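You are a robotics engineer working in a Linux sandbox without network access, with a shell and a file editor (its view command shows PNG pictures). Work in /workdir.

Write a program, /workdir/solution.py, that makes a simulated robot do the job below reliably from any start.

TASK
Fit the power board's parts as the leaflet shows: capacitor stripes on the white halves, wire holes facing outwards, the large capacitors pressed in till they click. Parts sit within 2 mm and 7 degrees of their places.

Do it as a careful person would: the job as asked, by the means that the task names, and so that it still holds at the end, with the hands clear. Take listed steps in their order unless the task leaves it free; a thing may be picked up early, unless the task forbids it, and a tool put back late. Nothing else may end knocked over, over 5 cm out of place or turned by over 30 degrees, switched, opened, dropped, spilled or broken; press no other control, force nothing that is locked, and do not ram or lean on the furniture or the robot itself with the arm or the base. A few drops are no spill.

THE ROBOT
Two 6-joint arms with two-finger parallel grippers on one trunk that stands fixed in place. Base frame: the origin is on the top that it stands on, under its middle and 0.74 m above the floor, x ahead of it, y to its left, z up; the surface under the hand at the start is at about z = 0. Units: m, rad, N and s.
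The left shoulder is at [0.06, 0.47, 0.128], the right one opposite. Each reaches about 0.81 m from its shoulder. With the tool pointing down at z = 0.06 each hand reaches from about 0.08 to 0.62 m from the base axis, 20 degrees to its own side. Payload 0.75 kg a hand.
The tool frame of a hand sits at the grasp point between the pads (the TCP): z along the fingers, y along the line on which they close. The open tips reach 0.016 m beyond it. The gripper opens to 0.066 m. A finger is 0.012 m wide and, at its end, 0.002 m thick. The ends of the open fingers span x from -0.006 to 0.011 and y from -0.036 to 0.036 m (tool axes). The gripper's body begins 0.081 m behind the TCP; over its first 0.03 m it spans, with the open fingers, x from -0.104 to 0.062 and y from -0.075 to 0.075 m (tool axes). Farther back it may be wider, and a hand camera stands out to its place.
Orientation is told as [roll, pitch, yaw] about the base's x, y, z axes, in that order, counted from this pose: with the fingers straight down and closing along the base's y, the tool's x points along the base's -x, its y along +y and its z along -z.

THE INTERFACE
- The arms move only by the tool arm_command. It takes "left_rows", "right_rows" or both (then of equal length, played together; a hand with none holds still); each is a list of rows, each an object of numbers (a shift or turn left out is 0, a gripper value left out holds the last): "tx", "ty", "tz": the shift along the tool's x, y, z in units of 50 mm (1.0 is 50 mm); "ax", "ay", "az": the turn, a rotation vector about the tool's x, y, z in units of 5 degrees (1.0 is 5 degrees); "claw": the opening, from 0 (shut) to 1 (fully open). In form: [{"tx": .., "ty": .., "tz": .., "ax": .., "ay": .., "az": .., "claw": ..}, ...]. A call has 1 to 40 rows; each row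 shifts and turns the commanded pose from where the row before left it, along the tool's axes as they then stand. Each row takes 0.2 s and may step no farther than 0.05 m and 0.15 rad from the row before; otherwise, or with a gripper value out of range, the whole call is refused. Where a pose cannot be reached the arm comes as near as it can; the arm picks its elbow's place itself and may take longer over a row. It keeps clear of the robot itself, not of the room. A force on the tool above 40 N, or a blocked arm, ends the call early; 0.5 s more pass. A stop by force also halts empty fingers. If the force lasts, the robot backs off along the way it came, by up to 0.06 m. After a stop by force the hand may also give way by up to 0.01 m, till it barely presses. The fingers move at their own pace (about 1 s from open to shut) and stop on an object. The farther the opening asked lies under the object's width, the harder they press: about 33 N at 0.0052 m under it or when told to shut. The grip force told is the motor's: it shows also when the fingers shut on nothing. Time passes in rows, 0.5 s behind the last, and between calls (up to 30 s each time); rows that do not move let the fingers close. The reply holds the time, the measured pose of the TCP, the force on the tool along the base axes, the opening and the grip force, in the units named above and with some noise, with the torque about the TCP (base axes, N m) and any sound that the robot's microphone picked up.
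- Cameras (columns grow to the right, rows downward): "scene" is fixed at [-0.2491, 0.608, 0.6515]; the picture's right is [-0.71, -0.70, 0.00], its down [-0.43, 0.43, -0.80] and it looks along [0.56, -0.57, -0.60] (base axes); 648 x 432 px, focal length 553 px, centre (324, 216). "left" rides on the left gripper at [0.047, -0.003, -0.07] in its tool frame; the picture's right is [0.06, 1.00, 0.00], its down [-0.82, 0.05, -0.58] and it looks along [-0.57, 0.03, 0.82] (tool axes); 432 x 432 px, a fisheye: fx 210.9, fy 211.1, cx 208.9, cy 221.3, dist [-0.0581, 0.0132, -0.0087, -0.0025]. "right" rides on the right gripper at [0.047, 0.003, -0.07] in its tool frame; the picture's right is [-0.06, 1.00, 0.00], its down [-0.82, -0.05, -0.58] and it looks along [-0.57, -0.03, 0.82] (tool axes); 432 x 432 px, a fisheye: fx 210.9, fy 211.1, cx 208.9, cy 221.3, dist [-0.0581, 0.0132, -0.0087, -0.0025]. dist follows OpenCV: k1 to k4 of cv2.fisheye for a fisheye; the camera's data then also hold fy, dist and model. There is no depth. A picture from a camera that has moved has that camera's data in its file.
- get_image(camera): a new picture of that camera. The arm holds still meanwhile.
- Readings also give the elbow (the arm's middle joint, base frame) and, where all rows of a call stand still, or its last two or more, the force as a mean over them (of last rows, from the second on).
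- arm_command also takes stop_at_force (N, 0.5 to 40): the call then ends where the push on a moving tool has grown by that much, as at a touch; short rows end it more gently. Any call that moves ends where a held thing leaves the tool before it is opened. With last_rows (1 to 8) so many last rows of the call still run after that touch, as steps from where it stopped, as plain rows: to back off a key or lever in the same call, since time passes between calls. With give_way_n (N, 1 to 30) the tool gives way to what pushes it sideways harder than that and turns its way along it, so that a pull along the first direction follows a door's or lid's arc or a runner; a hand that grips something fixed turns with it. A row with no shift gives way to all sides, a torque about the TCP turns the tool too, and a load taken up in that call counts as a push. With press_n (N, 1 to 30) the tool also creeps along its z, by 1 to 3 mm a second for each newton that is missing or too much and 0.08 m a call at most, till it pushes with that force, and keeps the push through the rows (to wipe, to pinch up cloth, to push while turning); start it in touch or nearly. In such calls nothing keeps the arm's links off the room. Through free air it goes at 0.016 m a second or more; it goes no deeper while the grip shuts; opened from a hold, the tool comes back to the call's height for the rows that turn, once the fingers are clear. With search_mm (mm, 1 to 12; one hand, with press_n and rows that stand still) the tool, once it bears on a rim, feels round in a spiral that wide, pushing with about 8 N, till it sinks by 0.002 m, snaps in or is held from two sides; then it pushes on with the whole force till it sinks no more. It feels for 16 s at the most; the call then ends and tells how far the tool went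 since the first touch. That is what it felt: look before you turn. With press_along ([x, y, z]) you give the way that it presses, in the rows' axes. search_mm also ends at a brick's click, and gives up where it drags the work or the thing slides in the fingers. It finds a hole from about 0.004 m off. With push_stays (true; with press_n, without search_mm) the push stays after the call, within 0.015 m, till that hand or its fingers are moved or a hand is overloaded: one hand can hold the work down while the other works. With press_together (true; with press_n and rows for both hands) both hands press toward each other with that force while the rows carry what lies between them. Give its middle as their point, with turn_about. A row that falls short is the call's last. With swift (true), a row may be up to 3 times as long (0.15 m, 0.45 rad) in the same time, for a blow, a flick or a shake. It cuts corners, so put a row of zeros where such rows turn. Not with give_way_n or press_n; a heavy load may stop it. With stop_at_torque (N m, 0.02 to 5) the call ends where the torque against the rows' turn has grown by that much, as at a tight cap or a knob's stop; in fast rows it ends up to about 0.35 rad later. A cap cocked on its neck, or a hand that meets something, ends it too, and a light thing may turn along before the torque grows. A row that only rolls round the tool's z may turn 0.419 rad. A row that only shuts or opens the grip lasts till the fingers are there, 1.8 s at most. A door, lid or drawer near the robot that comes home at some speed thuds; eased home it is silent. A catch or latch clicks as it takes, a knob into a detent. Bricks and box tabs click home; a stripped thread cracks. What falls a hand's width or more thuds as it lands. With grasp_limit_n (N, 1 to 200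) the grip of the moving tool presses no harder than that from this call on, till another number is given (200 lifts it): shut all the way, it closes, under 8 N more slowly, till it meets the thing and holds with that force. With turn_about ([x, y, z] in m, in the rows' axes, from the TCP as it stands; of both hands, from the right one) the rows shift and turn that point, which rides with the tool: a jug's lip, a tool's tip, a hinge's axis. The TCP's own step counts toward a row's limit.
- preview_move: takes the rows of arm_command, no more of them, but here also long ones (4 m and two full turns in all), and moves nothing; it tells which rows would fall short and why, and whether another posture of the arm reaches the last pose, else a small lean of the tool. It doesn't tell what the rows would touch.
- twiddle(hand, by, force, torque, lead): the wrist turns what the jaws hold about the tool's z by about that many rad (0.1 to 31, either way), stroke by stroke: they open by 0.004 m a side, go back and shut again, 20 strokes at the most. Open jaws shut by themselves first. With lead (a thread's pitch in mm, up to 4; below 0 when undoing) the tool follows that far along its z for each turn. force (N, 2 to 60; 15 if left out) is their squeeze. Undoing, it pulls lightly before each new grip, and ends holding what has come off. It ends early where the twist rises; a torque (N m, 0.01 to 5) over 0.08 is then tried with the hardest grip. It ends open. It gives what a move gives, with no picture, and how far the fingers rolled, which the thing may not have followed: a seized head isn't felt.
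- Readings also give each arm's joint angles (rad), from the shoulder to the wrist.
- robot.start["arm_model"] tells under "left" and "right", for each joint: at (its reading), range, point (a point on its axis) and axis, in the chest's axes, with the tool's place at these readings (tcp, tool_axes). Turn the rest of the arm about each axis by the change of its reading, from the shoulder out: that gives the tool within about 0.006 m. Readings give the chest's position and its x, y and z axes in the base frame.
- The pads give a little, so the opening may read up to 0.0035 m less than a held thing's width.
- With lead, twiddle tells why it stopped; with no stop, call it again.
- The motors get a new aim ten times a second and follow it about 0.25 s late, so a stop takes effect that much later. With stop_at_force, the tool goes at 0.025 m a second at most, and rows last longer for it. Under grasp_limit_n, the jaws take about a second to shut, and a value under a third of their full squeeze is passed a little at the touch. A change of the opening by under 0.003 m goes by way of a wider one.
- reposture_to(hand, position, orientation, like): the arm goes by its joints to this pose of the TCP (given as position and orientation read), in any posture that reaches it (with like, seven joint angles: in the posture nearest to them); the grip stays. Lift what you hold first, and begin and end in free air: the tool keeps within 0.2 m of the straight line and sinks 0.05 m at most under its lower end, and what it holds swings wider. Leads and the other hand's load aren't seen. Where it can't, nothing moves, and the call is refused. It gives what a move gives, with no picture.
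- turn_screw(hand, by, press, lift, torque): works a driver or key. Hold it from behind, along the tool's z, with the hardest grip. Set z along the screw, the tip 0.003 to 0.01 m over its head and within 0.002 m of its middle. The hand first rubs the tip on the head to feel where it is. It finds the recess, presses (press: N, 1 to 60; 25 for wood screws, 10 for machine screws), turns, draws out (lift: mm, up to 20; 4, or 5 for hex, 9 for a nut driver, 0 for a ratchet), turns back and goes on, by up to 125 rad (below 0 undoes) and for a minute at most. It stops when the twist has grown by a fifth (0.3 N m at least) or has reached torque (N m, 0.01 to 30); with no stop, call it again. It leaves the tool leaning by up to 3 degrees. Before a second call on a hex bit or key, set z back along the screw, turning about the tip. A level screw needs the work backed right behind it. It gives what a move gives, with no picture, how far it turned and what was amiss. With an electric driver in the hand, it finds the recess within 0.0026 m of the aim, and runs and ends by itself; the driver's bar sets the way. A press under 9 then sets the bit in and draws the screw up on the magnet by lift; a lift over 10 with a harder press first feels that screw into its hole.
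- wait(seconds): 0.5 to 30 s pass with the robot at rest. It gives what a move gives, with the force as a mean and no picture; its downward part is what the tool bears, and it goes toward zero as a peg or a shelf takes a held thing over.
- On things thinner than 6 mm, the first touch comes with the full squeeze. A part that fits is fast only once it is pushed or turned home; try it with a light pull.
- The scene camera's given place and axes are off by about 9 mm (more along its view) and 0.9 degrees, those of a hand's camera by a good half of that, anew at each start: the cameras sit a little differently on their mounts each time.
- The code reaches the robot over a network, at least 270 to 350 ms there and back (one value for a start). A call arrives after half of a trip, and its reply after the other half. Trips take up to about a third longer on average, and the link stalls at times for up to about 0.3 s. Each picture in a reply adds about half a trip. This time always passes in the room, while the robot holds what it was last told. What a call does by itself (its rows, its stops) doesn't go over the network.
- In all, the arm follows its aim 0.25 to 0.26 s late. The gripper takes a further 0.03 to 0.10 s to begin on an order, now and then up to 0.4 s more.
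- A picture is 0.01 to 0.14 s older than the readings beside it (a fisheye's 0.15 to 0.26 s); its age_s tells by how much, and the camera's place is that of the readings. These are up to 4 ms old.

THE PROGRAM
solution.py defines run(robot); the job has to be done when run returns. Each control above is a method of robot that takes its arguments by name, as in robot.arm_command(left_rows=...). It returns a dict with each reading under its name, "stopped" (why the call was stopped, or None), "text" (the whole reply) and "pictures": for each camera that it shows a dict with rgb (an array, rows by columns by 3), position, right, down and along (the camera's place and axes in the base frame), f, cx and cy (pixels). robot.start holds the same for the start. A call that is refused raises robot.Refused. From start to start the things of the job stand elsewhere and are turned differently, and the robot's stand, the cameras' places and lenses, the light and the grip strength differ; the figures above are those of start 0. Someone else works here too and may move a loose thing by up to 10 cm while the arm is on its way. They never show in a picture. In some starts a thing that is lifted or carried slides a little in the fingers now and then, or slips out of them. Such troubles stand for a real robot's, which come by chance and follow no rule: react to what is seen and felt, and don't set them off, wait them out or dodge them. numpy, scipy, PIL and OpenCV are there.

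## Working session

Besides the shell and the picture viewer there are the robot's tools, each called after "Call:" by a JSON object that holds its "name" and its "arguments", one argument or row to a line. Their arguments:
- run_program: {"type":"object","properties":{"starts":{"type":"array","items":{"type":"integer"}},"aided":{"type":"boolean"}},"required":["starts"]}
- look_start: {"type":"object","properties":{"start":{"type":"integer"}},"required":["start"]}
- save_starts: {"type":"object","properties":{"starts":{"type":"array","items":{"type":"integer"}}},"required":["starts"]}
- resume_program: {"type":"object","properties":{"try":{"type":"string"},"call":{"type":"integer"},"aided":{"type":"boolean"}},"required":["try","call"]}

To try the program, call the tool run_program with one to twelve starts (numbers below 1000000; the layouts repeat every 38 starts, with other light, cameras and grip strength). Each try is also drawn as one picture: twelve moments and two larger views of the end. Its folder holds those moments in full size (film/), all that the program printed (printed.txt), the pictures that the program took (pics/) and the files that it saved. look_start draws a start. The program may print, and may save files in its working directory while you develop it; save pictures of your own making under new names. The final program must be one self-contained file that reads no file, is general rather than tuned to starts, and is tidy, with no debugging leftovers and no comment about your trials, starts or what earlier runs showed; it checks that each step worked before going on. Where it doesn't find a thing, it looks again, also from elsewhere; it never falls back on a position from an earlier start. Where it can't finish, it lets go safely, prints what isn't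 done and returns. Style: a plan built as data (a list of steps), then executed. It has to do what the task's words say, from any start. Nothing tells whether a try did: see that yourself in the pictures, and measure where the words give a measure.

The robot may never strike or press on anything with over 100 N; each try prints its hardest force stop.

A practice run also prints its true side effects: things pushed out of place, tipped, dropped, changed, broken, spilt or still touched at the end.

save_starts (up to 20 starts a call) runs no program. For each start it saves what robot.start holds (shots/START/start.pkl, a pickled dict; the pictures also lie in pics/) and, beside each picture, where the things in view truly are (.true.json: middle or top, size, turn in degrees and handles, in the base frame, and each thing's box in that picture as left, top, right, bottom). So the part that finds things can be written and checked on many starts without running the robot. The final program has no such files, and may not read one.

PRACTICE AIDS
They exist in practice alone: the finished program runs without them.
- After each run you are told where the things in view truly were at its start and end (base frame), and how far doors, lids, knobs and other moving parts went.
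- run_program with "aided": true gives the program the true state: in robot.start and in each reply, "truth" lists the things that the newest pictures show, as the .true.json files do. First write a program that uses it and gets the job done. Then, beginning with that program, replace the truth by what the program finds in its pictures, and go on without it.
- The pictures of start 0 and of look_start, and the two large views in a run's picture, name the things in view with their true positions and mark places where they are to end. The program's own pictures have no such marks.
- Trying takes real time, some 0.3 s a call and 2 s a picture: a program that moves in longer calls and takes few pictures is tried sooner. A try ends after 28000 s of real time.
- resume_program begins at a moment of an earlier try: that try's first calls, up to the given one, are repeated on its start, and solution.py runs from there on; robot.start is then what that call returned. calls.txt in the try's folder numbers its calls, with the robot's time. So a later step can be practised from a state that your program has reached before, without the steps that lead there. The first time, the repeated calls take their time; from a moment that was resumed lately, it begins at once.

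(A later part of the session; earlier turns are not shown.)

View /workdir/tmp/m.png

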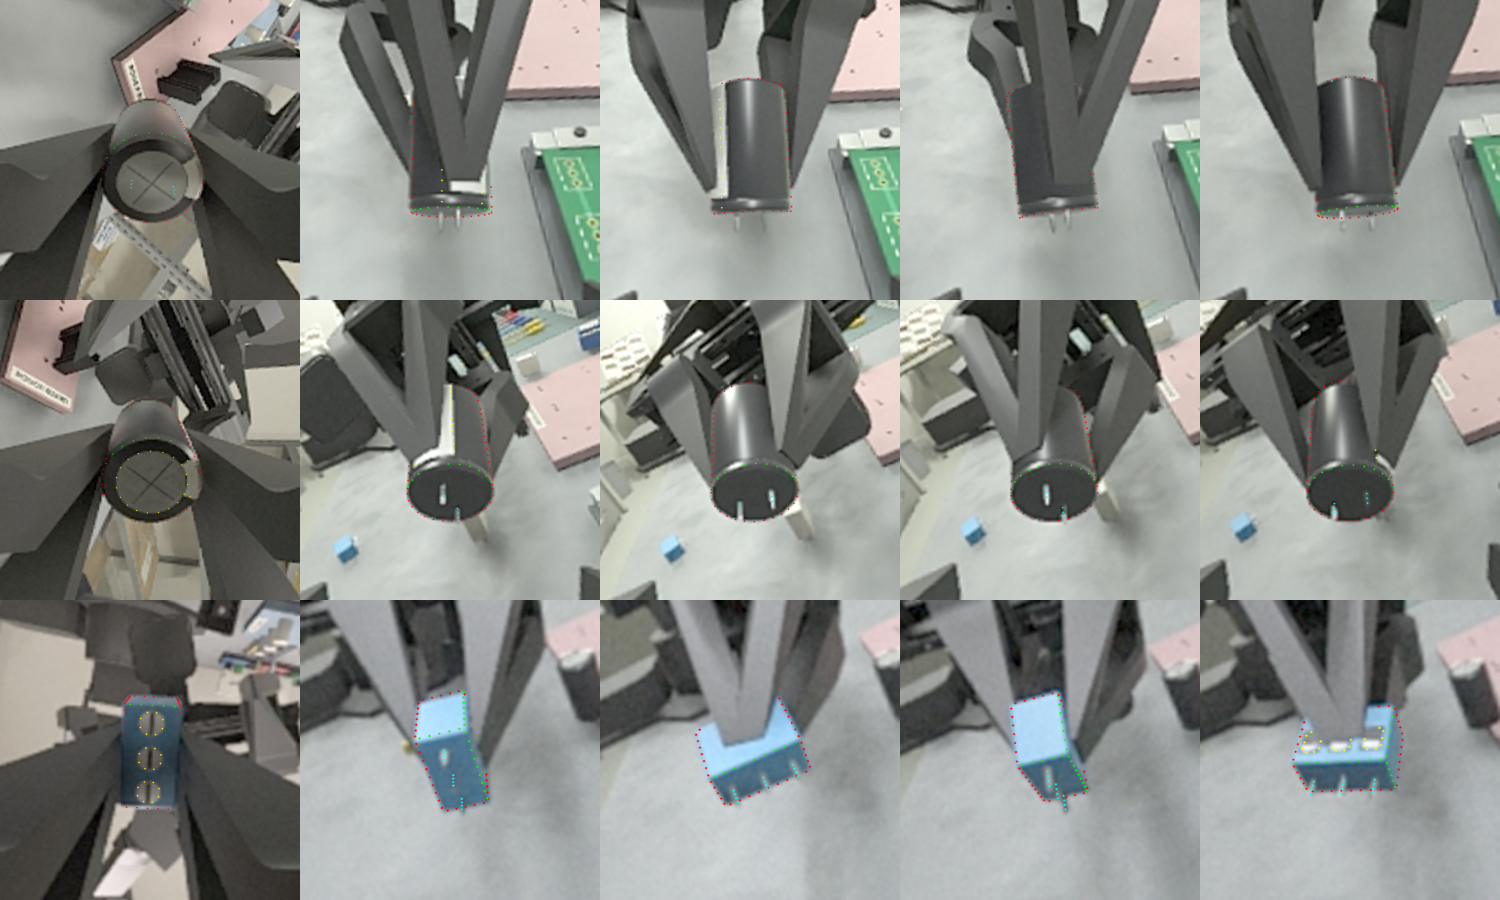

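```bash
cd /workdir; wc -l src/*; cat src/10_geometry.py src/15_solids.py src/20_view.py src/30_kinematics.py
```

```text
    99 src/10_geometry.py
    90 src/15_solids.py
   106 src/20_view.py
   119 src/30_kinematics.py
   181 src/35_arm.py
    55 src/37_travel.py
   189 src/40_board.py
    46 src/41_pattern.py
   221 src/45_models.py
    60 src/46_kinds.py
   272 src/47_fit.py
   173 src/50_survey.py
   117 src/60_cell.py
   191 src/62_bench.py
   170 src/65_grasps.py
   218 src/70_handling.py
    98 src/72_blocks.py
   147 src/75_fitting.py
   128 src/80_job.py
  2680 total
import itertools
from collections.abc import Callable
from contextlib import suppress
from dataclasses import dataclass
from functools import cached_property, lru_cache

import cv2
import numpy as np
from scipy.optimize import least_squares
from scipy.sparse import csr_array
from scipy.spatial import cKDTree

MM = 1e-3
DEG = np.pi / 180
UP = np.array([0.0, 0.0, 1.0])


# ---------------------------------------------------------------- geometry

def rx(a):
    c, s = np.cos(a), np.sin(a)
    return np.array([[1, 0, 0], [0, c, -s], [0, s, c]])


def ry(a):
    c, s = np.cos(a), np.sin(a)
    return np.array([[c, 0, s], [0, 1, 0], [-s, 0, c]])


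def rz(a):
    c, s = np.cos(a), np.sin(a)
    return np.array([[c, -s, 0], [s, c, 0], [0, 0, 1]])


def turn(vector):
    """The rotation matrix of a rotation vector."""
    return cv2.Rodrigues(np.array(vector, float))[0]


def rotvec(R):
    """The rotation vector of a rotation matrix."""
    v = np.array([R[2, 1] - R[1, 2], R[0, 2] - R[2, 0], R[1, 0] - R[0, 1]]) / 2
    s, c = np.linalg.norm(v), (np.trace(R) - 1) / 2
    if s > 1e-6:
        return v * (np.arctan2(s, c) / s)
    return v if c > 0 else cv2.Rodrigues(np.array(R, float))[0].ravel()


def pose(R=None, p=(0, 0, 0)):
    M = np.eye(4)
    if R is not None:
        M[:3, :3] = R
    M[:3, 3] = p
    return M


def shift(x=0.0, y=0.0, z=0.0):
    return pose(None, (x, y, z))


def inverse(M):
    return pose(M[:3, :3].T, -M[:3, :3].T @ M[:3, 3])


def from_twist(x):
    """The pose of six numbers: a rotation vector and a shift."""
    return pose(turn(x[:3]), x[3:6])


def to_twist(M):
    return np.concatenate([rotvec(M[:3, :3]), M[:3, 3]])


def moved(M, points):
    return np.asarray(points) @ M[:3, :3].T + M[:3, 3]


def unit(v):
    return v / np.maximum(np.linalg.norm(v, axis=-1, keepdims=True), 1e-12)


def blend(A, B, t):
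    """The pose at the share t of the straight way from A to B."""
    R = A[:3, :3] @ turn(t * rotvec(A[:3, :3].T @ B[:3, :3]))
    return pose(R, A[:3, 3] * (1 - t) + B[:3, 3] * t)


def apart(A, B):
    """Distance and angle between two poses."""
    return np.linalg.norm(A[:3, 3] - B[:3, 3]), np.linalg.norm(rotvec(A[:3, :3].T @ B[:3, :3]))


DOWN = np.diag([-1.0, 1.0, -1.0])


def pointing(yaw=0.0, pitch=0.0, roll=0.0):
    """A tool orientation, counted from the fingers pointing straight down."""
    return rz(yaw) @ ry(pitch) @ rx(roll) @ DOWN


# ---------------------------------------------------------------- solids

class Solids:
    """Convex bodies, each given by its corners and its faces' outward normals."""

    FAR = 0.06

    def __init__(self, corners=np.zeros((0, 16, 3)), normals=np.zeros((0, 10, 3))):
        self.corners, self.normals = corners, normals

    def __add__(self, other):
        return Solids(np.concatenate([self.corners, other.corners]), np.concatenate([self.normals, other.normals]))

    def __getitem__(self, index):
        return Solids(self.corners[index], self.normals[index])

    def at(self, M):
        return Solids(moved(M, self.corners), self.normals @ M[:3, :3].T)

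    @cached_property
    def bounds(self):
        return self.corners.min(1), self.corners.max(1)

    @cached_property
    def offsets(self):
        return (self.normals @ self.corners.transpose(0, 2, 1)).max(2)

    def gap(self, other):
        """The least room between these bodies and those, never overrated; below 0 they overlap."""
        (low, high), (other_low, other_high) = self.bounds, other.bounds
        room = np.maximum(low[:, None] - other_high, other_low - high[:, None]).max(2)
        i, j = np.nonzero(room < self.FAR)
        if not len(i):
            return self.FAR
        room = room[i, j]
        for a, m, b, n in ((self, i, other, j), (other, j, self, i)):
            beyond = (a.normals[m] @ b.corners[n].transpose(0, 2, 1)).min(2) - a.offsets[m]
            room = np.maximum(room, beyond.max(1))
        return min(room.min(), self.FAR)

    def in_cone(self, eye, along, slope):
        """Those of the bodies that may show in a cone of sight."""
        low, high = self.bounds
        way, radius = (low + high) / 2 - eye, np.linalg.norm(high - low, axis=1) / 2
        ahead = way @ along
        return self[np.linalg.norm(way - ahead[:, None] * along, axis=1) < ahead * slope + radius * np.hypot(1, slope)]

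    def first_hit(self, eye, directions):
        """How far rays from the eye go till they meet a body."""
        first = np.full(len(directions), np.inf)
        for normals, offsets in zip(self.normals, self.offsets):
            slope = normals @ directions.T
            ahead = (offsets - normals @ eye)[:, None] / np.where(abs(slope) < 1e-9, 1e-9, slope)
            enter, leave = np.where(slope <= -1e-9, ahead, 0).max(0), np.where(slope > -1e-9, ahead, np.inf).min(0)
            first = np.where(enter < leave, np.minimum(enter, first), first)
        return first


def prism(bottom, top):
    """The body between two polygons of four or eight corners (mm)."""
    bottom, top = np.array(bottom) * MM, np.array(top) * MM
    corners = np.vstack([bottom, top])
    sides = np.cross(np.roll(top, 1, 0) - bottom, np.roll(bottom, 1, 0) - top)
    ends = [np.cross(p[len(p) // 2] - p[0], p[-1] - p[1]) for p in (bottom, top)]
    normals = unit(np.vstack([sides, *ends]))
    on_faces = np.vstack([(bottom + top) / 2, bottom.mean(0), top.mean(0)])
    normals *= np.sign(((on_faces - corners.mean(0)) * normals).sum(1))[:, None]
    return Solids(np.resize(corners, (1, 16, 3)), np.resize(normals, (1, 10, 3)))


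def rectangle(x, y, z):
    return [(x[0], y[0], z), (x[1], y[0], z), (x[1], y[1], z), (x[0], y[1], z)]


def box(x, y, z):
    """A box from its spans in mm."""
    return prism(rectangle(x, y, z[0]), rectangle(x, y, z[1]))


def column(radius, z):
    """An eight-sided body round a cylinder on the z axis (mm)."""
    angles = (np.arange(8) + 0.5) * np.pi / 4
    ring = np.c_[np.cos(angles), np.sin(angles), 0 * angles] * radius * 1.05
    return prism(ring + UP * z[0], ring + UP * z[1])


def together(solids):
    return sum(solids, Solids())


# ---------------------------------------------------------------- pictures

class View:
    """A picture with its lens and its camera's pose."""

    WIDEST = 1.35
    CIRCLE = 205

    def __init__(self, data):
        self.rgb = np.asarray(data["rgb"], np.uint8)
        self.focal = np.array([data["f"], data.get("fy", data["f"])])
        self.centre = np.array([data["cx"], data["cy"]])
        self.dist = np.array(data["dist"]) if data.get("model") == "fisheye" else None
        u, _, v = np.linalg.svd(np.array([data["right"], data["down"], data["along"]]).T)
        self.told = pose(u @ v, data["position"])
        self.pose = self.told
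        self.arm = None
        self.joints = None
        self.blockers, self.clear = Solids(), None

    @cached_property
    def grey(self):
        """The colour of the bare table in this picture."""
        pixels = self.rgb[::5, ::5].reshape(-1, 3) + 1.0
        plain = (np.ptp(np.log(pixels), axis=1) < 0.15) & (pixels[:, 1] > 70)
        return np.median(pixels[plain], 0) if plain.sum() > 50 else np.full(3, 140.0)

    def _bent(self, t):
        u, k = t * t, self.dist
        return t * (1 + u * (k[0] + u * (k[1] + u * (k[2] + u * k[3]))))

    def pixels(self, points, camera=None):
        camera = self.pose if camera is None else camera
        X = (points - camera[:3, 3]) @ camera[:3, :3]
        if self.dist is None:
            return X[..., :2] / np.maximum(X[..., 2:], 1e-6) * self.focal + self.centre
        r = np.maximum(np.hypot(X[..., 0], X[..., 1]), 1e-12)
        bent = self._bent(np.minimum(np.arctan2(r, X[..., 2]), self.WIDEST))
        return X[..., :2] * (bent / r)[..., None] * self.focal + self.centre

    def rays(self, uv, camera=None):
        camera = self.pose if camera is None else camera
        m = (np.asarray(uv, float) - self.centre) / self.focal
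        r = np.maximum(np.hypot(m[..., 0], m[..., 1]), 1e-12)
        if self.dist is None:
            t = np.arctan(r)
        else:
            table = np.linspace(0, self.WIDEST, 400)
            t = np.interp(r, self._bent(table), table)
        local = np.concatenate([m * (np.sin(t) / r)[..., None], np.cos(t)[..., None]], -1)
        return local @ camera[:3, :3].T

    def shows(self, uv):
        """Whether these pixels lie in the picture and inside the lens' circle."""
        inside = ((uv > 2) & (uv < np.array(self.rgb.shape[1::-1]) - 3)).all(-1)
        return inside if self.dist is None else inside & (np.linalg.norm(uv - self.centre, axis=-1) < self.CIRCLE)

    def block(self, solids):
        """Adds things that block the sight."""
        self.blockers, self.clear = self.blockers + solids, None

    def worth(self, points):
        """How good this picture is for points on the table: best from near by and from above, and unblocked."""
        if self.clear is None:
            uv = np.stack(np.meshgrid(*(np.arange(0, n, 4) + 1.5 for n in self.rgb.shape[1::-1])), -1)
            tall = self.blockers[self.blockers.bounds[1][:, 2] > 0.035]
            free = np.isinf(tall.first_hit(self.pose[:3, 3], self.rays(uv).reshape(-1, 3))).reshape(uv.shape[:2])
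            self.clear = cv2.erode((free & self.shows(uv)).astype(np.float32), np.ones((5, 5)))
        way = points - self.pose[:3, 3]
        squared = (way * way).sum(-1)
        return sample(self.clear, (self.pixels(points) - 1.5) / 4) * way[..., 2] ** 4 / squared ** 3 * (squared < 0.42 ** 2)

    def flat(self, plane, reach, scale, blockers=Solids()):
        """A rectangle of a plane, redrawn at so many pixels to a millimetre: its colours, and where it is in sight."""
        xs, ys = (np.arange(-round(r * scale), round(r * scale) + 1) / scale for r in reach)
        points = moved(plane, np.stack(np.broadcast_arrays(xs, ys[:, None], 0.0), -1) * MM)
        uv, step = self.pixels(points), max(1, round(2 * scale))
        ways = points[::step, ::step] - self.pose[:3, 3]
        depth = (self.blockers + blockers).first_hit(self.pose[:3, 3], unit(ways).reshape(-1, 3)).reshape(ways.shape[:2])
        free = cv2.erode(np.float32(depth > np.linalg.norm(ways, axis=-1) - 0.003), np.ones((3, 3)))
        free = cv2.resize(free, uv.shape[1::-1], interpolation=cv2.INTER_NEAREST) * self.shows(uv)
        return sample(self.rgb.astype(np.float32), uv) / self.grey.astype(np.float32), free


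def detail(values, seen):
    """The fine pattern of a picture that is only partly in sight."""
    fine, coarse = (cv2.GaussianBlur(values * seen, (0, 0), blur) / (cv2.GaussianBlur(seen, (0, 0), blur) + 1e-4)
                    for blur in (1.2, 5))
    return (fine - coarse) * (seen > 0)


def agreement(a, b):
    """How alike two patterns are, up to 1."""
    return (a * b).sum() / np.sqrt((a * a).sum() * (b * b).sum() + 1e-12)


def sample(image, uv):
    """The image's values at an array of pixel places."""
    flat = np.asarray(uv, np.float32).reshape(-1, 2)
    n = len(flat)
    grid = np.zeros((max(1, -(-n // 1024)) * 1024, 2), np.float32)
    grid[:n] = flat
    values = cv2.remap(image, grid.reshape(-1, 1024, 2), None, cv2.INTER_LINEAR)
    return values.reshape((-1,) + image.shape[2:])[:n].reshape(uv.shape[:-1] + image.shape[2:])


# ---------------------------------------------------------------- kinematics

SIDE = {"left": 1.0, "right": -1.0}
ELBOW_OFFSET, UPPER_ARM, FOREARM, HAND = 0.05955, 0.3, 0.3, 0.19974
JOINT_LOW = np.array([-3.054, -1.815, 0.035, -3.054, -1.833, -3.054])
JOINT_HIGH = np.array([3.054, 1.222, 3.107, 3.054, 2.199, 3.054])
EASY_LOW = np.array([-1.5, -1.2, 0.42, -2.6, 0.25, -2.96])
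EASY_HIGH = np.array([2.2, 1.17, 3.0, 2.6, 2.13, 2.96])

# A finger's cross sections from its tip back: z, span in x and span in y from its pad (mm).
FINGER = [(16, (0, 10), (0, 2)), (0, (-6, 12), (0.5, 7.5)), (-35, (-22, 17), (2, 20)),
          (-52, (-30, 30), (3, 25)), (-80, (-27, 27), (3, 25))]
PALM = (box((-34, 34), (-75, 75), (-112, -77)) + box((30, 62), (-15, 15), (-118, -64))
        + box((-112, -30), (-24, 24), (-142, -86)) + column(42, (-225, -110)))
FOREARM_BODY = column(36, (-35, 310))
UPPER_ARM_BODY = box((-30, 30), (-35, 35), (0, 270)) + box((-30, 100), (-48, 48), (255, 335))
BASE_BODY = column(100, (-128, -112)) + column(68, (-112, 30)) + box((-200, -60), (-50, 50), (-128, -80))
FINGER_BODY = together(prism(rectangle(x0, y0, z0), rectangle(x1, y1, z1))
                       for (z0, x0, y0), (z1, x1, y1) in zip(FINGER, FINGER[1:]))
PAD = np.array([0.004, 0.0, 0.009])


def fingers(opening):
    one = FINGER_BODY.at(shift(y=opening / 2))
    return one + one.at(np.diag([1.0, -1, 1, 1]))


def hand(opening):
    return fingers(opening) + PALM


class Kinematics:
    """One arm's joints and tool, as its motors tell them and as they truly lie."""

    SPREAD = np.repeat([0.02, 0.003, 0.04, 0.04, 0.012, 0.005, 0.004], 3)

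    def __init__(self, side, start):
        self.side, self.sign = side, -SIDE[side]
        model = start["arm_model"][side]
        chest = np.array(start["chest position"])
        self.shoulder = chest + model["point"][1]
        self.base = BASE_BODY.at(shift(*self.shoulder))
        tool = self.nominal(np.array(model["at"])[[0, 1, 3, 4, 5, 6]])
        self.told_mount = inverse(tool) @ View(start["pictures"][side]).told
        self.set_errors(np.zeros(len(self.SPREAD)))

    def set_errors(self, x):
        """Takes the errors of the stand (6), the joints (6), the camera's mount (6) and sag (3)."""
        self.errors = x
        self.stand = shift(*self.shoulder) @ from_twist(x[:6]) @ shift(*-self.shoulder)
        self.mount = self.told_mount @ from_twist(x[12:18])

    def chain(self, q):
        """The nominal poses of the tool, the forearm and the upper arm."""
        upper = rz(self.sign * q[0]) @ ry(q[1])
        elbow = self.shoulder + upper @ [ELBOW_OFFSET, 0, UPPER_ARM]
        fore = upper @ ry(q[2])
        wrist = elbow + fore[:, 2] * FOREARM
        R = fore @ rz(self.sign * q[3]) @ ry(q[4]) @ rz(self.sign * q[5])
        return pose(R, wrist + R[:, 2] * HAND), pose(fore, elbow), pose(upper, self.shoulder)

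    def nominal(self, q):
        return self.chain(q)[0]

    def nominal_joints(self, tool):
        """The joints for a nominal tool pose, or None beyond the arm's length."""
        w = tool[:3, 3] - tool[:3, 2] * HAND - self.shoulder
        upper, bend = np.hypot(ELBOW_OFFSET, UPPER_ARM), np.arctan2(ELBOW_OFFSET, UPPER_ARM)
        c = (w @ w - upper ** 2 - FOREARM ** 2) / (2 * upper * FOREARM)
        if abs(c) > 1:
            return None
        waist, elbow = np.arctan2(w[1], w[0]), np.arccos(c)
        lift = np.arctan2(np.hypot(w[0], w[1]), w[2])
        lift -= np.arctan2(FOREARM * np.sin(elbow), upper + FOREARM * c)
        X = (rz(waist) @ ry(lift + elbow)).T @ tool[:3, :3]
        return np.array([self.sign * waist, lift - bend, elbow + bend,
                         self.sign * np.arctan2(X[1, 2], X[0, 2]),
                         np.arccos(np.clip(X[2, 2], -1, 1)),
                         self.sign * np.arctan2(X[2, 1], -X[2, 0])])

    @staticmethod
    def load(q):
        """The moments of the arm's weight on the shoulder, the elbow and the wrist, roughly."""
        fore = q[1] + q[2]
        wrist = np.sin(fore) * np.cos(q[4]) + np.cos(fore) * np.sin(q[4]) * np.cos(q[3])
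        return np.array([np.sin(q[1] + 0.2) + 0.6 * np.sin(fore), np.sin(fore), wrist])

    def joint_errors(self, q):
        """How far the links lie from the motors' angles."""
        errors = self.errors[6:12].copy()
        errors[[1, 2, 4]] += self.errors[18:21] * self.load(q)
        return errors

    def tool(self, q):
        return self.stand @ self.nominal(q + self.joint_errors(q))

    def camera(self, q):
        return self.tool(q) @ self.mount

    def joints(self, tool):
        """The motors' angles that bring the tool truly to this pose, or None."""
        q = self.nominal_joints(inverse(self.stand) @ tool)
        if q is None:
            return None
        q = q - self.joint_errors(q - self.errors[6:12])
        q[5] = (q[5] + np.pi) % (2 * np.pi) - np.pi
        return q

    def reach(self, tool):
        """Like joints, but only well within the joints' ranges and clear of straight postures."""
        q = self.joints(tool)
        return q if q is not None and np.all(q > EASY_LOW) and np.all(q < EASY_HIGH) else None

    def bodies(self, q, carried):
        """What the tool carries, with the forearm, and apart from them the upper arm."""
        tool, fore, upper = (self.stand @ M for M in self.chain(q + self.joint_errors(q)))
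        return carried.at(tool) + FOREARM_BODY.at(fore), UPPER_ARM_BODY.at(upper)
```

```bash
cd /workdir; cat src/35_arm.py src/37_travel.py
```

```text
# ---------------------------------------------------------------- motion

FULL_OPENING = 0.066
ROW_SHIFT, ROW_TURN = 0.048, 0.145
STILL = {"tx": 0.0}


class Trouble(Exception):
    """A step did not work out."""


class Arm(Kinematics):
    """Drives one arm. The aims lead the motors by as much as friction and weight hold them back."""

    FRICTION = np.array([0.002, 0.012, 0.008, 0.0035, 0.003, 0.003])
    SCATTER = np.array([0.0017, 0.003, 0.003, 0.0025, 0.0025, 0.0025])
    STIFFNESS = np.array([43, 265, 227, 14, 37, 14])
    SAG = np.array([0.0, 0.010, 0.0, 0.0, 0.0, 0.0])

    def __init__(self, side, robot):
        super().__init__(side, robot.start)
        self.robot, self.bias, self.clicked = robot, np.zeros(6), False
        self.read(robot.start)
        self.take_aim(self.at)

    def read(self, reply):
        roll, pitch, yaw = reply[self.side + "_orientation"]
        self.at = self.nominal_joints(pose(pointing(yaw, pitch, roll), reply[self.side + "_position"]))
        self.opening = reply[self.side + "_grip_width"]
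        self.clicked |= "snap" in str(reply.get("heard"))
        self.reply = reply

    def take_aim(self, guess):
        """Sets the aim to where the arm is, so that later rows count from a known pose. Else it is guessed."""
        told = {key: self.reply[f"{self.side}_{key}"] for key in ("position", "orientation")}
        try:
            reply = self.robot.reposture_to(hand=self.side, like=self.reply[self.side + "_joint angles"], **told)
        except self.robot.Refused:
            self.aim, self.aim_guessed = guess, True
            return
        self.aim, self.aim_guessed = self.at, False
        self.read(reply)

    def here(self):
        return self.tool(self.at)

    def look(self):
        view = View(self.robot.get_image(camera=self.side)["pictures"][self.side])
        self.at = self.nominal_joints(view.told @ inverse(self.told_mount))
        view.arm, view.joints = self, self.at
        view.pose = self.camera(self.at)
        return view

    def rows(self, aims):
        """The rows that take the aim through these joint angles."""
        rows, before = [], self.nominal(self.aim)
        for q in aims:
            goal = self.nominal(q)
            distance, angle = apart(before, goal)
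            count = int(max(distance / ROW_SHIFT, angle / ROW_TURN)) + 1
            for after in [blend(before, goal, (i + 1) / count) for i in range(count)]:
                step = to_twist(inverse(before) @ after) / np.repeat([5 * DEG, 0.05], 3)
                rows.append(dict(zip(("ax", "ay", "az", "tx", "ty", "tz"), step.tolist())))
                before = after
            self.aim = q
        return rows

    def send(self, rows, **options):
        for i in range(0, len(rows), 40):
            self.read(self.robot.arm_command(**{self.side + "_rows": rows[i:i + 40]}, **options))
            stopped = self.reply["stopped"]
            if stopped:
                self.take_aim(self.at)
                raise Trouble(f"the {self.side} arm was stopped: {stopped}")

    def lead(self, q):
        """How far the aim lies from a posture in which the arm rests without strain."""
        return self.bias - self.SAG * self.load(q)[0]

    def rise(self, q, tip=np.eye(4)):
        """How fast each joint lifts the tool, or a frame that rides on it."""
        heights = np.array([(self.tool(q + d) @ tip)[2, 3] for d in np.eye(7, 6) * 1e-5])
        return (heights[:6] - heights[6]) / 1e-5

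    def follow(self, path, opening=None, rest=0, free=True, push=0.0, **options):
        """Moves the motors along a path of joint angles, through free air or pushing down with a force.

        A joint that is not to move keeps its aim.
        """
        aims, aim, before, asked = [], self.aim, self.at, np.zeros(6, bool)
        for q in path:
            moving = abs(q - before) > 0.0005
            lead = self.lead(q) + self.FRICTION * np.sign(q - before)
            if push:
                lead -= push * self.rise(q) / self.STIFFNESS
            aim, before = np.where(moving, q + lead, aim), np.where(moving, q, before)
            aims.append(aim)
            asked |= moving
        rows = self.rows(aims) + [STILL] * rest
        if opening is not None:
            rows[0]["claw"] = min(opening / FULL_OPENING, 1.0)
        self.send(rows, **options)
        if free:
            distance, angle = apart(self.nominal(before), self.nominal(self.at))
            if distance > 0.018 or angle > 7 * DEG:
                self.take_aim(self.aim + self.at - before)
                raise Trouble(f"the {self.side} arm fell short of its aim")
            self.bias = np.clip(self.bias + 0.5 * asked * np.clip(before - self.at, -0.008, 0.008), -0.025, 0.025)

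    def sink(self, tip, height):
        """Lowers a frame on the tool by the shoulder alone, which keeps it steadiest, to a height or onto a stop."""
        step = np.zeros(6)
        step[1] = (height - (self.here() @ tip)[2, 3]) / self.rise(self.at, tip)[1]
        self.follow([self.at + step], rest=1, free=False)

    def bear(self, force, tip=np.eye(4)):
        """Presses a frame on the tool straight down with a force (N), and in no other way."""
        rise = self.rise(self.at, tip)
        friction = self.FRICTION * np.sign(rise) * (abs(rise) > 0.1) * (force > 0)
        self.send(self.rows([self.at + self.lead(self.at) - friction - force * rise / self.STIFFNESS]) + [STILL] * 2)

    def grip(self, opening):
        self.send([{"claw": min(opening / FULL_OPENING, 1.0)}])

    def correction(self, goal, tip, tolerance, loose=()):
        """The miss of a frame that rides on the tool, in tolerances, and the joint steps that mend it best.

        Every joint that moves adds scatter, so as few move as need be. Loose joints are left to a later move.
        """
        def miss(q):
            now = self.tool(q) @ tip
            return np.r_[rotvec(goal[:3, :3] @ now[:3, :3].T), goal[:3, 3] - now[:3, 3]] / tolerance

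        error = miss(self.at)
        J = np.stack([(error - miss(self.at + d)) / 1e-5 for d in np.eye(6) * 1e-5], 1)
        options = []
        for chosen in itertools.product((False, True), repeat=6):
            used = np.array(chosen)
            if used[list(loose)].all():
                step = np.zeros(6)
                step[used] = np.linalg.lstsq(J[:, used], error, rcond=None)[0]
                left = np.linalg.norm(error - J @ step)
                step[list(loose)], used[list(loose)] = 0, False
                options.append((np.hypot(left, np.linalg.norm((J * self.SCATTER)[:, used])), step))
        return options[0][0], min(options[1:], key=lambda option: option[0])[1]

    def settle(self, goal, tolerance, tip=np.eye(4), loose=(), tries=2):
        """Brings the tool, or a frame that rides on it, to a pose near by. Tells the miss in tolerances."""
        miss, step = self.correction(goal, tip, tolerance, loose)
        for _ in range(tries):
            if miss > 1:
                self.follow([self.at + step], rest=1)
                miss, step = self.correction(goal, tip, tolerance, loose)
        return miss

    def joint_line(self, start, goal, pace=0.88):
        """Joint angles from start to goal, a row apart."""
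        tools = [self.nominal(start + (goal - start) * t) for t in np.linspace(0, 1, 9)]
        steps = np.array([apart(a, b) for a, b in zip(tools, tools[1:])]) / [ROW_SHIFT, ROW_TURN]
        count = int(8 * steps.max() / pace) + 1
        return [start + (goal - start) * (i + 1) / count for i in range(count)]

    def move(self, tools, step=0.012, **options):
        """Moves the tool in straight lines through these poses."""
        path = [self.at]
        for start, goal in zip([self.here()] + tools, tools):
            distance, angle = apart(start, goal)
            count = int(max(distance / step, angle / 0.12)) + 1
            for i in range(count):
                q = self.joints(blend(start, goal, (i + 1) / count))
                if q is None or np.any(q < JOINT_LOW) or np.any(q > JOINT_HIGH) or abs(q - path[-1]).max() > 1:
                    raise Trouble(f"the {self.side} arm does not reach far enough")
                path.append(q)
        self.follow(path[1:], **options)


def within(degrees, sideways, height):
    """A tolerance for Arm.settle, from degrees and millimetres."""
    return np.array([degrees * DEG] * 3 + [sideways * MM] * 2 + [height * MM])

# ---------------------------------------------------------------- ways through the room

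TABLE = box((-1500, 1500), (-1500, 1500), (-300, 0))
POST = column(52, (0, 85)) + prism(rectangle((-30, 30), (-30, 30), 60), rectangle((-190, -110), (-40, 40), 560))
ROOMY = 0.02


def effort(a, b):
    """How long the way between two postures is, roughly in seconds."""
    return np.linalg.norm((b - a) * [2, 2, 1.5, 0.8, 1, 0.8])


def clearance(arm, q, carried, obstacles):
    """The room that an arm in this posture has to the obstacles and to itself."""
    front, upper = arm.bodies(q, carried)
    return min(front.gap(obstacles), front[:-1].gap(upper + arm.base))


def is_clear(arm, stops, carried, obstacles):
    """Whether the way through these postures keeps its distance, which may shrink towards its ends."""
    way = [stops[0]] + [q for a, b in zip(stops, stops[1:]) for q in arm.joint_line(a, b, 0.4)]
    first, last = (clearance(arm, q, carried, obstacles) - MM for q in (way[0], way[-1]))
    order = np.random.default_rng(0).permutation(len(way))
    return all(clearance(arm, way[i], carried, obstacles)
               > min(ROOMY, first + 0.003 * i, last + 0.003 * (len(way) - 1 - i)) for i in order)


def ways_out(arm, q):
    """Postures that lie above or behind a posture."""
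    tool = arm.tool(q)
    poses = [shift(z=up) @ tool for up in (0.04, 0.09, 0.16)] + [tool @ shift(z=-back) for back in (0.05, 0.12)]
    raised = [q - [0, lift, 0, 0, 0, 0] for lift in (0.15, 0.35) if q[1] - lift > EASY_LOW[1]]
    return [p for p in map(arm.reach, poses) if p is not None] + raised


def find_way(arm, goal, carried, obstacles):
    """A clear way from the arm's posture to another, as postures a row apart, or None."""
    def length(stops):
        return sum(effort(a, b) + 0.03 for a, b in zip(stops, stops[1:]))

    outs = [[]] + [[q] for q in ways_out(arm, arm.at)]
    ins = [[]] + [[q] for q in ways_out(arm, goal)]
    options = sorted(([arm.at, *a, *b, goal] for a in outs for b in ins), key=length)
    rng = np.random.default_rng(0)
    detours = []
    for stops in options * 4:
        middle = (arm.at + goal) / 2 + rng.normal(size=6) * [0.3, 0.25, 0.25, 0.3, 0.3, 0.8] - [0, 0.3, 0, 0, 0, 0]
        half = len(stops) // 2
        detours.append([*stops[:half], np.clip(middle, EASY_LOW, EASY_HIGH), *stops[half:]])
    for stops in options + sorted(detours, key=length):
        if is_clear(arm, stops, carried, obstacles):
            return [q for a, b in zip(stops, stops[1:]) for q in arm.joint_line(a, b)]
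    return None
```

```bash
cd /workdir; cat src/40_board.py src/41_pattern.py src/46_kinds.py
```

```text
# ---------------------------------------------------------------- the board

BOARD_TOP = 0.022

# Each part's pins, in mm from its middle, in its own axes.
PINS = {
    "film capacitor": [(-11.1, 0), (11.1, 0)],
    "buzzer": [(-3.8, 0), (3.8, 0)],
    "screw terminal": [(-7.62, 0), (0, 0), (7.62, 0)],
    "choke": [(-5, 0), (5, 0)],
    "small capacitor": [(-3.75, 0), (3.75, 0)],
    "power relay": [(-3.78, 11), (3.78, 11), (0, -11)],
    "transformer": [(-12.5, -10), (-12.5, 10), (12.5, -5), (12.5, 5)],
    "heat sink": [(-13.4, 0), (-5.45, -4), (0, -4), (5.45, -4), (13.4, 0)],
    "large capacitor": [(-5, 0), (5, 0)],
}

# The leaflet, in its order: part, place on the board (mm) and turn (degrees). A capacitor's
# stripe is on its +x, a terminal's wire holes on its -y, a relay's bar on its +y.
LEAFLET = [
    ("film capacitor", -72, -14, 0),
    ("buzzer", 82, 0, 0),
    ("screw terminal", -80, -52, 0),
    ("screw terminal", -38, -52, 0),
    ("choke", -26, -4, 0),
    ("small capacitor", 12, 0, 90),
    ("small capacitor", 48, 0, -90),
    ("power relay", 2, -42, 0),
    ("power relay", 38, -42, 0),
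    ("power relay", 74, -42, 0),
    ("transformer", -70, 32, 0),
    ("heat sink", 72, 42, 0),
    ("large capacitor", -16, 40, 0),
    ("large capacitor", 26, 40, 0),
]


def pin_points(name):
    return np.array([(x, y, 0) for x, y in PINS[name]]) * MM


def place_pose(x, y, degrees):
    return pose(rz(degrees * DEG), (x * MM, y * MM, 0))


HOLES = np.vstack([moved(place_pose(*place), pin_points(name)) for name, *place in LEAFLET])


def board_guesses(view):
    """Poses of green patches on the table that have about the board's size, the likeliest first."""
    step = 0.003
    xs, ys = np.arange(-0.05, 0.7, step), np.arange(-0.5, 0.5, step)
    grid = np.stack(np.broadcast_arrays(xs, ys[:, None], BOARD_TOP), -1)
    red, green, blue = np.moveaxis(sample(view.rgb.astype(np.float32), view.pixels(grid)), -1, 0)
    mask = ((green > 1.2 * red + 5) & (green > 1.1 * blue + 5)).astype(np.uint8)
    mask = cv2.morphologyEx(cv2.morphologyEx(mask, cv2.MORPH_CLOSE, np.ones((3, 3))), cv2.MORPH_OPEN, np.ones((3, 3)))
    guesses = []
    for outline in cv2.findContours(mask, cv2.RETR_EXTERNAL, cv2.CHAIN_APPROX_SIMPLE)[0]:
        (x, y), (length, width), angle = cv2.minAreaRect(outline)
        if length < width:
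            length, width, angle = width, length, angle + 90
        misfit = np.hypot(length * step - 0.2, width * step - 0.13)
        if misfit < 0.07:
            middle = (xs[0] + x * step, ys[0] + y * step, BOARD_TOP)
            guesses += [(misfit, pose(rz((angle % 180 - half) * DEG), middle)) for half in (180, 0)]
    return [M for _, M in sorted(guesses, key=lambda guess: guess[0])]


def hole_candidates(view, camera, scale, reach):
    """Points of the board's plane that look like the holes' golden rings, for a camera's pose in the board's frame."""
    xs, ys = (np.arange(-r, r, 1 / scale) for r in reach)
    plane = np.stack([*np.meshgrid(xs, ys), np.zeros((len(ys), len(xs)))], -1) * MM
    flat = sample(view.rgb.astype(np.float32), view.pixels(plane, camera))
    flat /= view.grey.astype(np.float32)
    g = np.arange(-5 * scale, 5 * scale + 1) / scale
    r = np.hypot(*np.meshgrid(g, g))
    core, ring, around = (np.exp(-((r - radius) / 0.75) ** 2) for radius in (0, 1.7, 3.4))
    core, ring, around = (kernel / kernel.sum() for kernel in (core, ring, around))
    gold = cv2.filter2D(flat @ np.float32([2, 1, -3]), -1, ring - around)
    score = gold + cv2.filter2D(flat[..., 0], -1, ring - core)
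    peak = (score == cv2.dilate(score, np.ones((4 * scale + 1,) * 2))) & (gold > 0.08)
    i, j = np.nonzero(peak[1:-1, 1:-1])
    best = np.argsort(-score[i + 1, j + 1])[:80]
    i, j = i[best] + 1, j[best] + 1

    def between(before, after):
        return (before - after) / np.minimum(before - 2 * score[i, j] + after, -1e-9) / 2 / scale

    x = xs[j] + between(score[i, j - 1], score[i, j + 1])
    y = ys[i] + between(score[i - 1, j], score[i + 1, j])
    return np.c_[x, y, 0 * x] * MM


def fit_camera(view, camera, points, uv):
    """The camera's pose that shows these points at these pixels, and the fit's information."""
    for _ in range(6):
        now = view.pixels(points, camera)
        J = np.stack([(view.pixels(points, camera @ from_twist(d)) - now).ravel() / 1e-6
                      for d in np.eye(6) * 1e-6], 1)
        miss = np.linalg.norm(uv - now, axis=1)
        weight = np.repeat(1 / (1 + (miss / max(0.25, 2 * np.median(miss))) ** 2), 2)
        information = J.T @ (J * weight[:, None]) + np.eye(6)
        camera = camera @ from_twist(np.linalg.solve(information, J.T @ (weight * (uv - now).ravel())))
    return camera, information / 0.15 ** 2


def match_holes(view, camera, found, guess, tolerances):
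    """Pairs holes with candidates ever more tightly. Gives the camera, information and count."""
    uv, information, count = view.pixels(found, camera), None, 0
    for tolerance in tolerances:
        distance, index = cKDTree(found).query(guess)
        paired = distance < tolerance * MM
        count = paired.sum()
        if count < 7:
            return camera, None, 0
        camera, information = fit_camera(view, camera, HOLES[paired], uv[index[paired]])
        d = view.rays(uv, camera)
        found, guess = camera[:3, 3] - d * (camera[2, 3] / d[:, 2:]), HOLES
    return camera, information, count


def register_board(view, camera, doubt):
    """The camera's pose in the board's frame, from a guess that is off by up to doubt (m)."""
    if doubt > 0.002:
        found = hole_candidates(view, camera, 2, np.array([100, 65]) + doubt / MM)
        if len(found) < 7:
            return camera, None, 0
        tree, options = cKDTree(found), []
        wide = doubt > 0.015
        for angle in np.arange(-12, 13, 2) * DEG if wide else (-2 * DEG, 0, 2 * DEG):
            for size in (0.88, 0.92, 0.96, 1, 1.04, 1.08, 1.13) if wide else (0.96, 1, 1.04):
                pattern = size * HOLES @ rz(angle).T
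                moves = (found[:, None] - pattern).reshape(-1, 3)
                moves = moves[np.linalg.norm(moves, axis=1) < doubt]
                if len(moves):
                    votes = cKDTree(moves).query_ball_point(moves, 0.0025, return_length=True)
                    guess = pattern + moves[votes.argmax()]
                    options.append((np.exp(-(tree.query(guess)[0] / 0.0025) ** 2).sum(), guess))
        options.sort(key=lambda option: -option[0])
        tried = [match_holes(view, camera, found, guess, (3.5, 3, 2.5, 2, 1.2, 0.8))
                 for _, guess in options[:6]]
        camera, information, count = max(tried, key=lambda t: t[2], default=(camera, None, 0))
        if not count:
            return camera, None, 0
    found = hole_candidates(view, camera, 3, (95, 60))
    return match_holes(view, camera, found, HOLES, (2, 1, 0.7))


class Calibration:
    """Finds the board's pose and both arms' errors from the hand cameras' views of the board."""

    UNSTEADY = np.diag(np.repeat([0.001, 0.0002], 3) ** 2)

    def __init__(self, arms, board):
        self.arms, self.board, self.sightings = arms, board, []

    def add(self, view, doubt, least=17):
        camera, information, count = register_board(view, inverse(self.board) @ view.pose, doubt)
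        if count < least:
            return False
        root = np.linalg.cholesky(np.linalg.inv(np.linalg.inv(information) + self.UNSTEADY)).T
        self.sightings.append((view, inverse(camera), root))
        self.solve()
        return True

    def solve(self):
        def misses(x):
            self._set(x)
            back = inverse(self.board)
            seen = [root @ to_twist(from_board @ back @ view.arm.camera(view.joints))
                    for view, from_board, root in self.sightings]
            return np.concatenate(seen + [arm.errors / arm.SPREAD for arm in self.arms])

        yaw = rotvec(self.board[:3, :3])[2]
        x = np.concatenate([[*self.board[:2, 3], yaw]] + [arm.errors for arm in self.arms])
        self._set(least_squares(misses, x, loss="soft_l1", f_scale=2.5, x_scale=0.01, max_nfev=12, ftol=1e-4).x)

    def views(self):
        """The pictures of the board, each with the camera's pose that its holes tell."""
        for view, from_board, _ in self.sightings:
            view.pose = self.board @ inverse(from_board)
        return [view for view, _, _ in self.sightings]

    def _set(self, x):
        self.board = pose(rz(x[2]), (x[0], x[1], BOARD_TOP))
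        for arm, errors in zip(self.arms, np.split(x[3:], len(self.arms))):
            arm.set_errors(errors.copy())



class BoardPattern:
    """The board's green pattern from above, by which it is found again when parts hide its holes."""

    REACH = np.array([94, 74])
    SCALES = (0.4, 1.0, 2.0)

    def __init__(self, views, board):
        self.patterns = {}
        for scale in self.SCALES:
            greens, weights = np.swapaxes([self.green(view, board, self.REACH, scale) for view in views], 0, 1)
            weights *= np.float32([view.worth(board[None, :3, 3])[0] + 5 for view in views])[:, None, None]
            seen = np.float32(weights.sum(0) > 0)
            self.patterns[scale] = detail((greens * weights).sum(0) / (weights.sum(0) + 1e-6), seen)

    @staticmethod
    def green(view, board, reach, scale, blockers=Solids()):
        rgb, seen = view.flat(board, reach, scale, blockers)
        return (rgb[..., 1] - rgb[..., 0]) / (rgb[..., 1] + rgb[..., 0] + 0.15), seen

    def refine(self, view, board, blockers):
        """The board's pose near a guess, and how well the picture agrees with it."""
        x = np.zeros(3)
        for scale in (1.0, 1.0, 2.0, 2.0):
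            green, seen = self.green(view, board @ pose(rz(x[2]), (x[0], x[1], 0)), self.REACH, scale, blockers)
            now, known = detail(green, seen), self.patterns[scale] * seen
            gx, gy = (g * seen * scale / MM for g in slopes(self.patterns[scale]))
            xs, ys = ((np.arange(n) - n // 2) / scale * MM for n in now.shape[::-1])
            J = np.stack([gx, gy, gy * xs - gx * ys[:, None]], -1).reshape(-1, 3)
            miss = (known - now * np.sqrt((known * known).sum() / ((now * now).sum() + 1e-9))).ravel()
            weighted = J.T / (1 + (miss / 0.05) ** 2) / 0.4 ** 2
            doubt = np.array([0.001, 0.001, 0.01])
            x += np.linalg.solve(weighted @ J + np.diag(doubt ** -2), weighted @ miss - x / doubt ** 2)
        return board @ pose(rz(x[2]), (x[0], x[1], 0)), agreement(now, known)

    def search(self, view, board, blockers):
        """Like refine, for a board that may have been moved a long way."""
        for scale, doubt, angles in ((0.4, 130, np.arange(-45, 46, 3)), (1.0, 5, np.arange(-3, 4))):
            options = []
            for turned in (board @ pose(rz(angle * DEG)) for angle in angles):
                now = detail(*self.green(view, turned, self.REACH + doubt, scale, blockers))
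                _, score, _, place = cv2.minMaxLoc(cv2.matchTemplate(now, self.patterns[scale], cv2.TM_CCORR))
                options.append((score, turned @ shift(*(np.array(place) / scale - doubt) * MM)))
            board = max(options, key=lambda option: option[0])[1]
        return self.refine(view, board, blockers)

UNPOLARISED = ("film capacitor", "buzzer", "choke")


class Kind:
    """One sort of part. Its frame lies in the middle of its underside, with the pins along -z."""

    def __init__(self, name):
        self.name, self.pins = name, pin_points(name)
        self.model = MODELS[name].pins(PINS[name])
        self.round = not self.model.boxes
        self.turns = (0, 180) if name in UNPOLARISED else (0,)
        corners = np.array([[(-r, r), (-r, r), z] for r, *z in self.model.drums] + self.model.boxes)
        low, high = corners[..., 0].min(0), corners[..., 1].max(0)
        self.size, self.middle = (high - low) * MM, (high + low) / 2 * MM
        self.radius = np.linalg.norm(self.size) / 2
        self.shoulder = self.size[2] if self.round else self.model.boxes[0][2, 1] * MM
        spans = [(self.pins[:, i].min() / MM - 0.7, self.pins[:, i].max() / MM + 0.7) for i in (0, 1)]
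        self.body = column(high[0], (0, high[2])) if self.round else box(*zip(low, high))
        self.solids = self.body + box(*spans, (-PIN_LENGTH, 0))

    def lowest(self, R):
        """How far the part reaches below its middle in each of these turns."""
        up = R[:, 2]
        reach = abs(up) @ self.size / 2
        if self.round:
            reach = np.hypot(up[:, 0], up[:, 1]) * self.size[0] / 2 + abs(up[:, 2]) * self.size[2] / 2
        return np.maximum(reach, (up @ (self.middle + UP * PIN_LENGTH * MM - self.pins).T).max(1))


KINDS = {name: Kind(name) for name in MODELS}


class Part:
    """A part with its pose: in the room, or in the tool frame of the arm that holds it."""

    def __init__(self, kind, pose):
        self.kind, self.pose, self.odds = kind, pose, {kind.name: 1.0}
        self.holder, self.fitted = None, False
        self.width, self.measured, self.passes, self.troubles = 0.0, False, 0, 0

    @property
    def loose(self):
        return not self.holder and not self.fitted

    @property
    def foot(self):
        """The height of its lowest point."""
        return self.centre[2] - self.kind.lowest(self.pose[None, :3, :3])[0]

    @property
    def certainty(self):
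        return self.odds[self.kind.name]

    @property
    def centre(self):
        return moved(self.pose, self.kind.middle)

    def solids(self):
        return self.kind.solids.at(self.pose)
```

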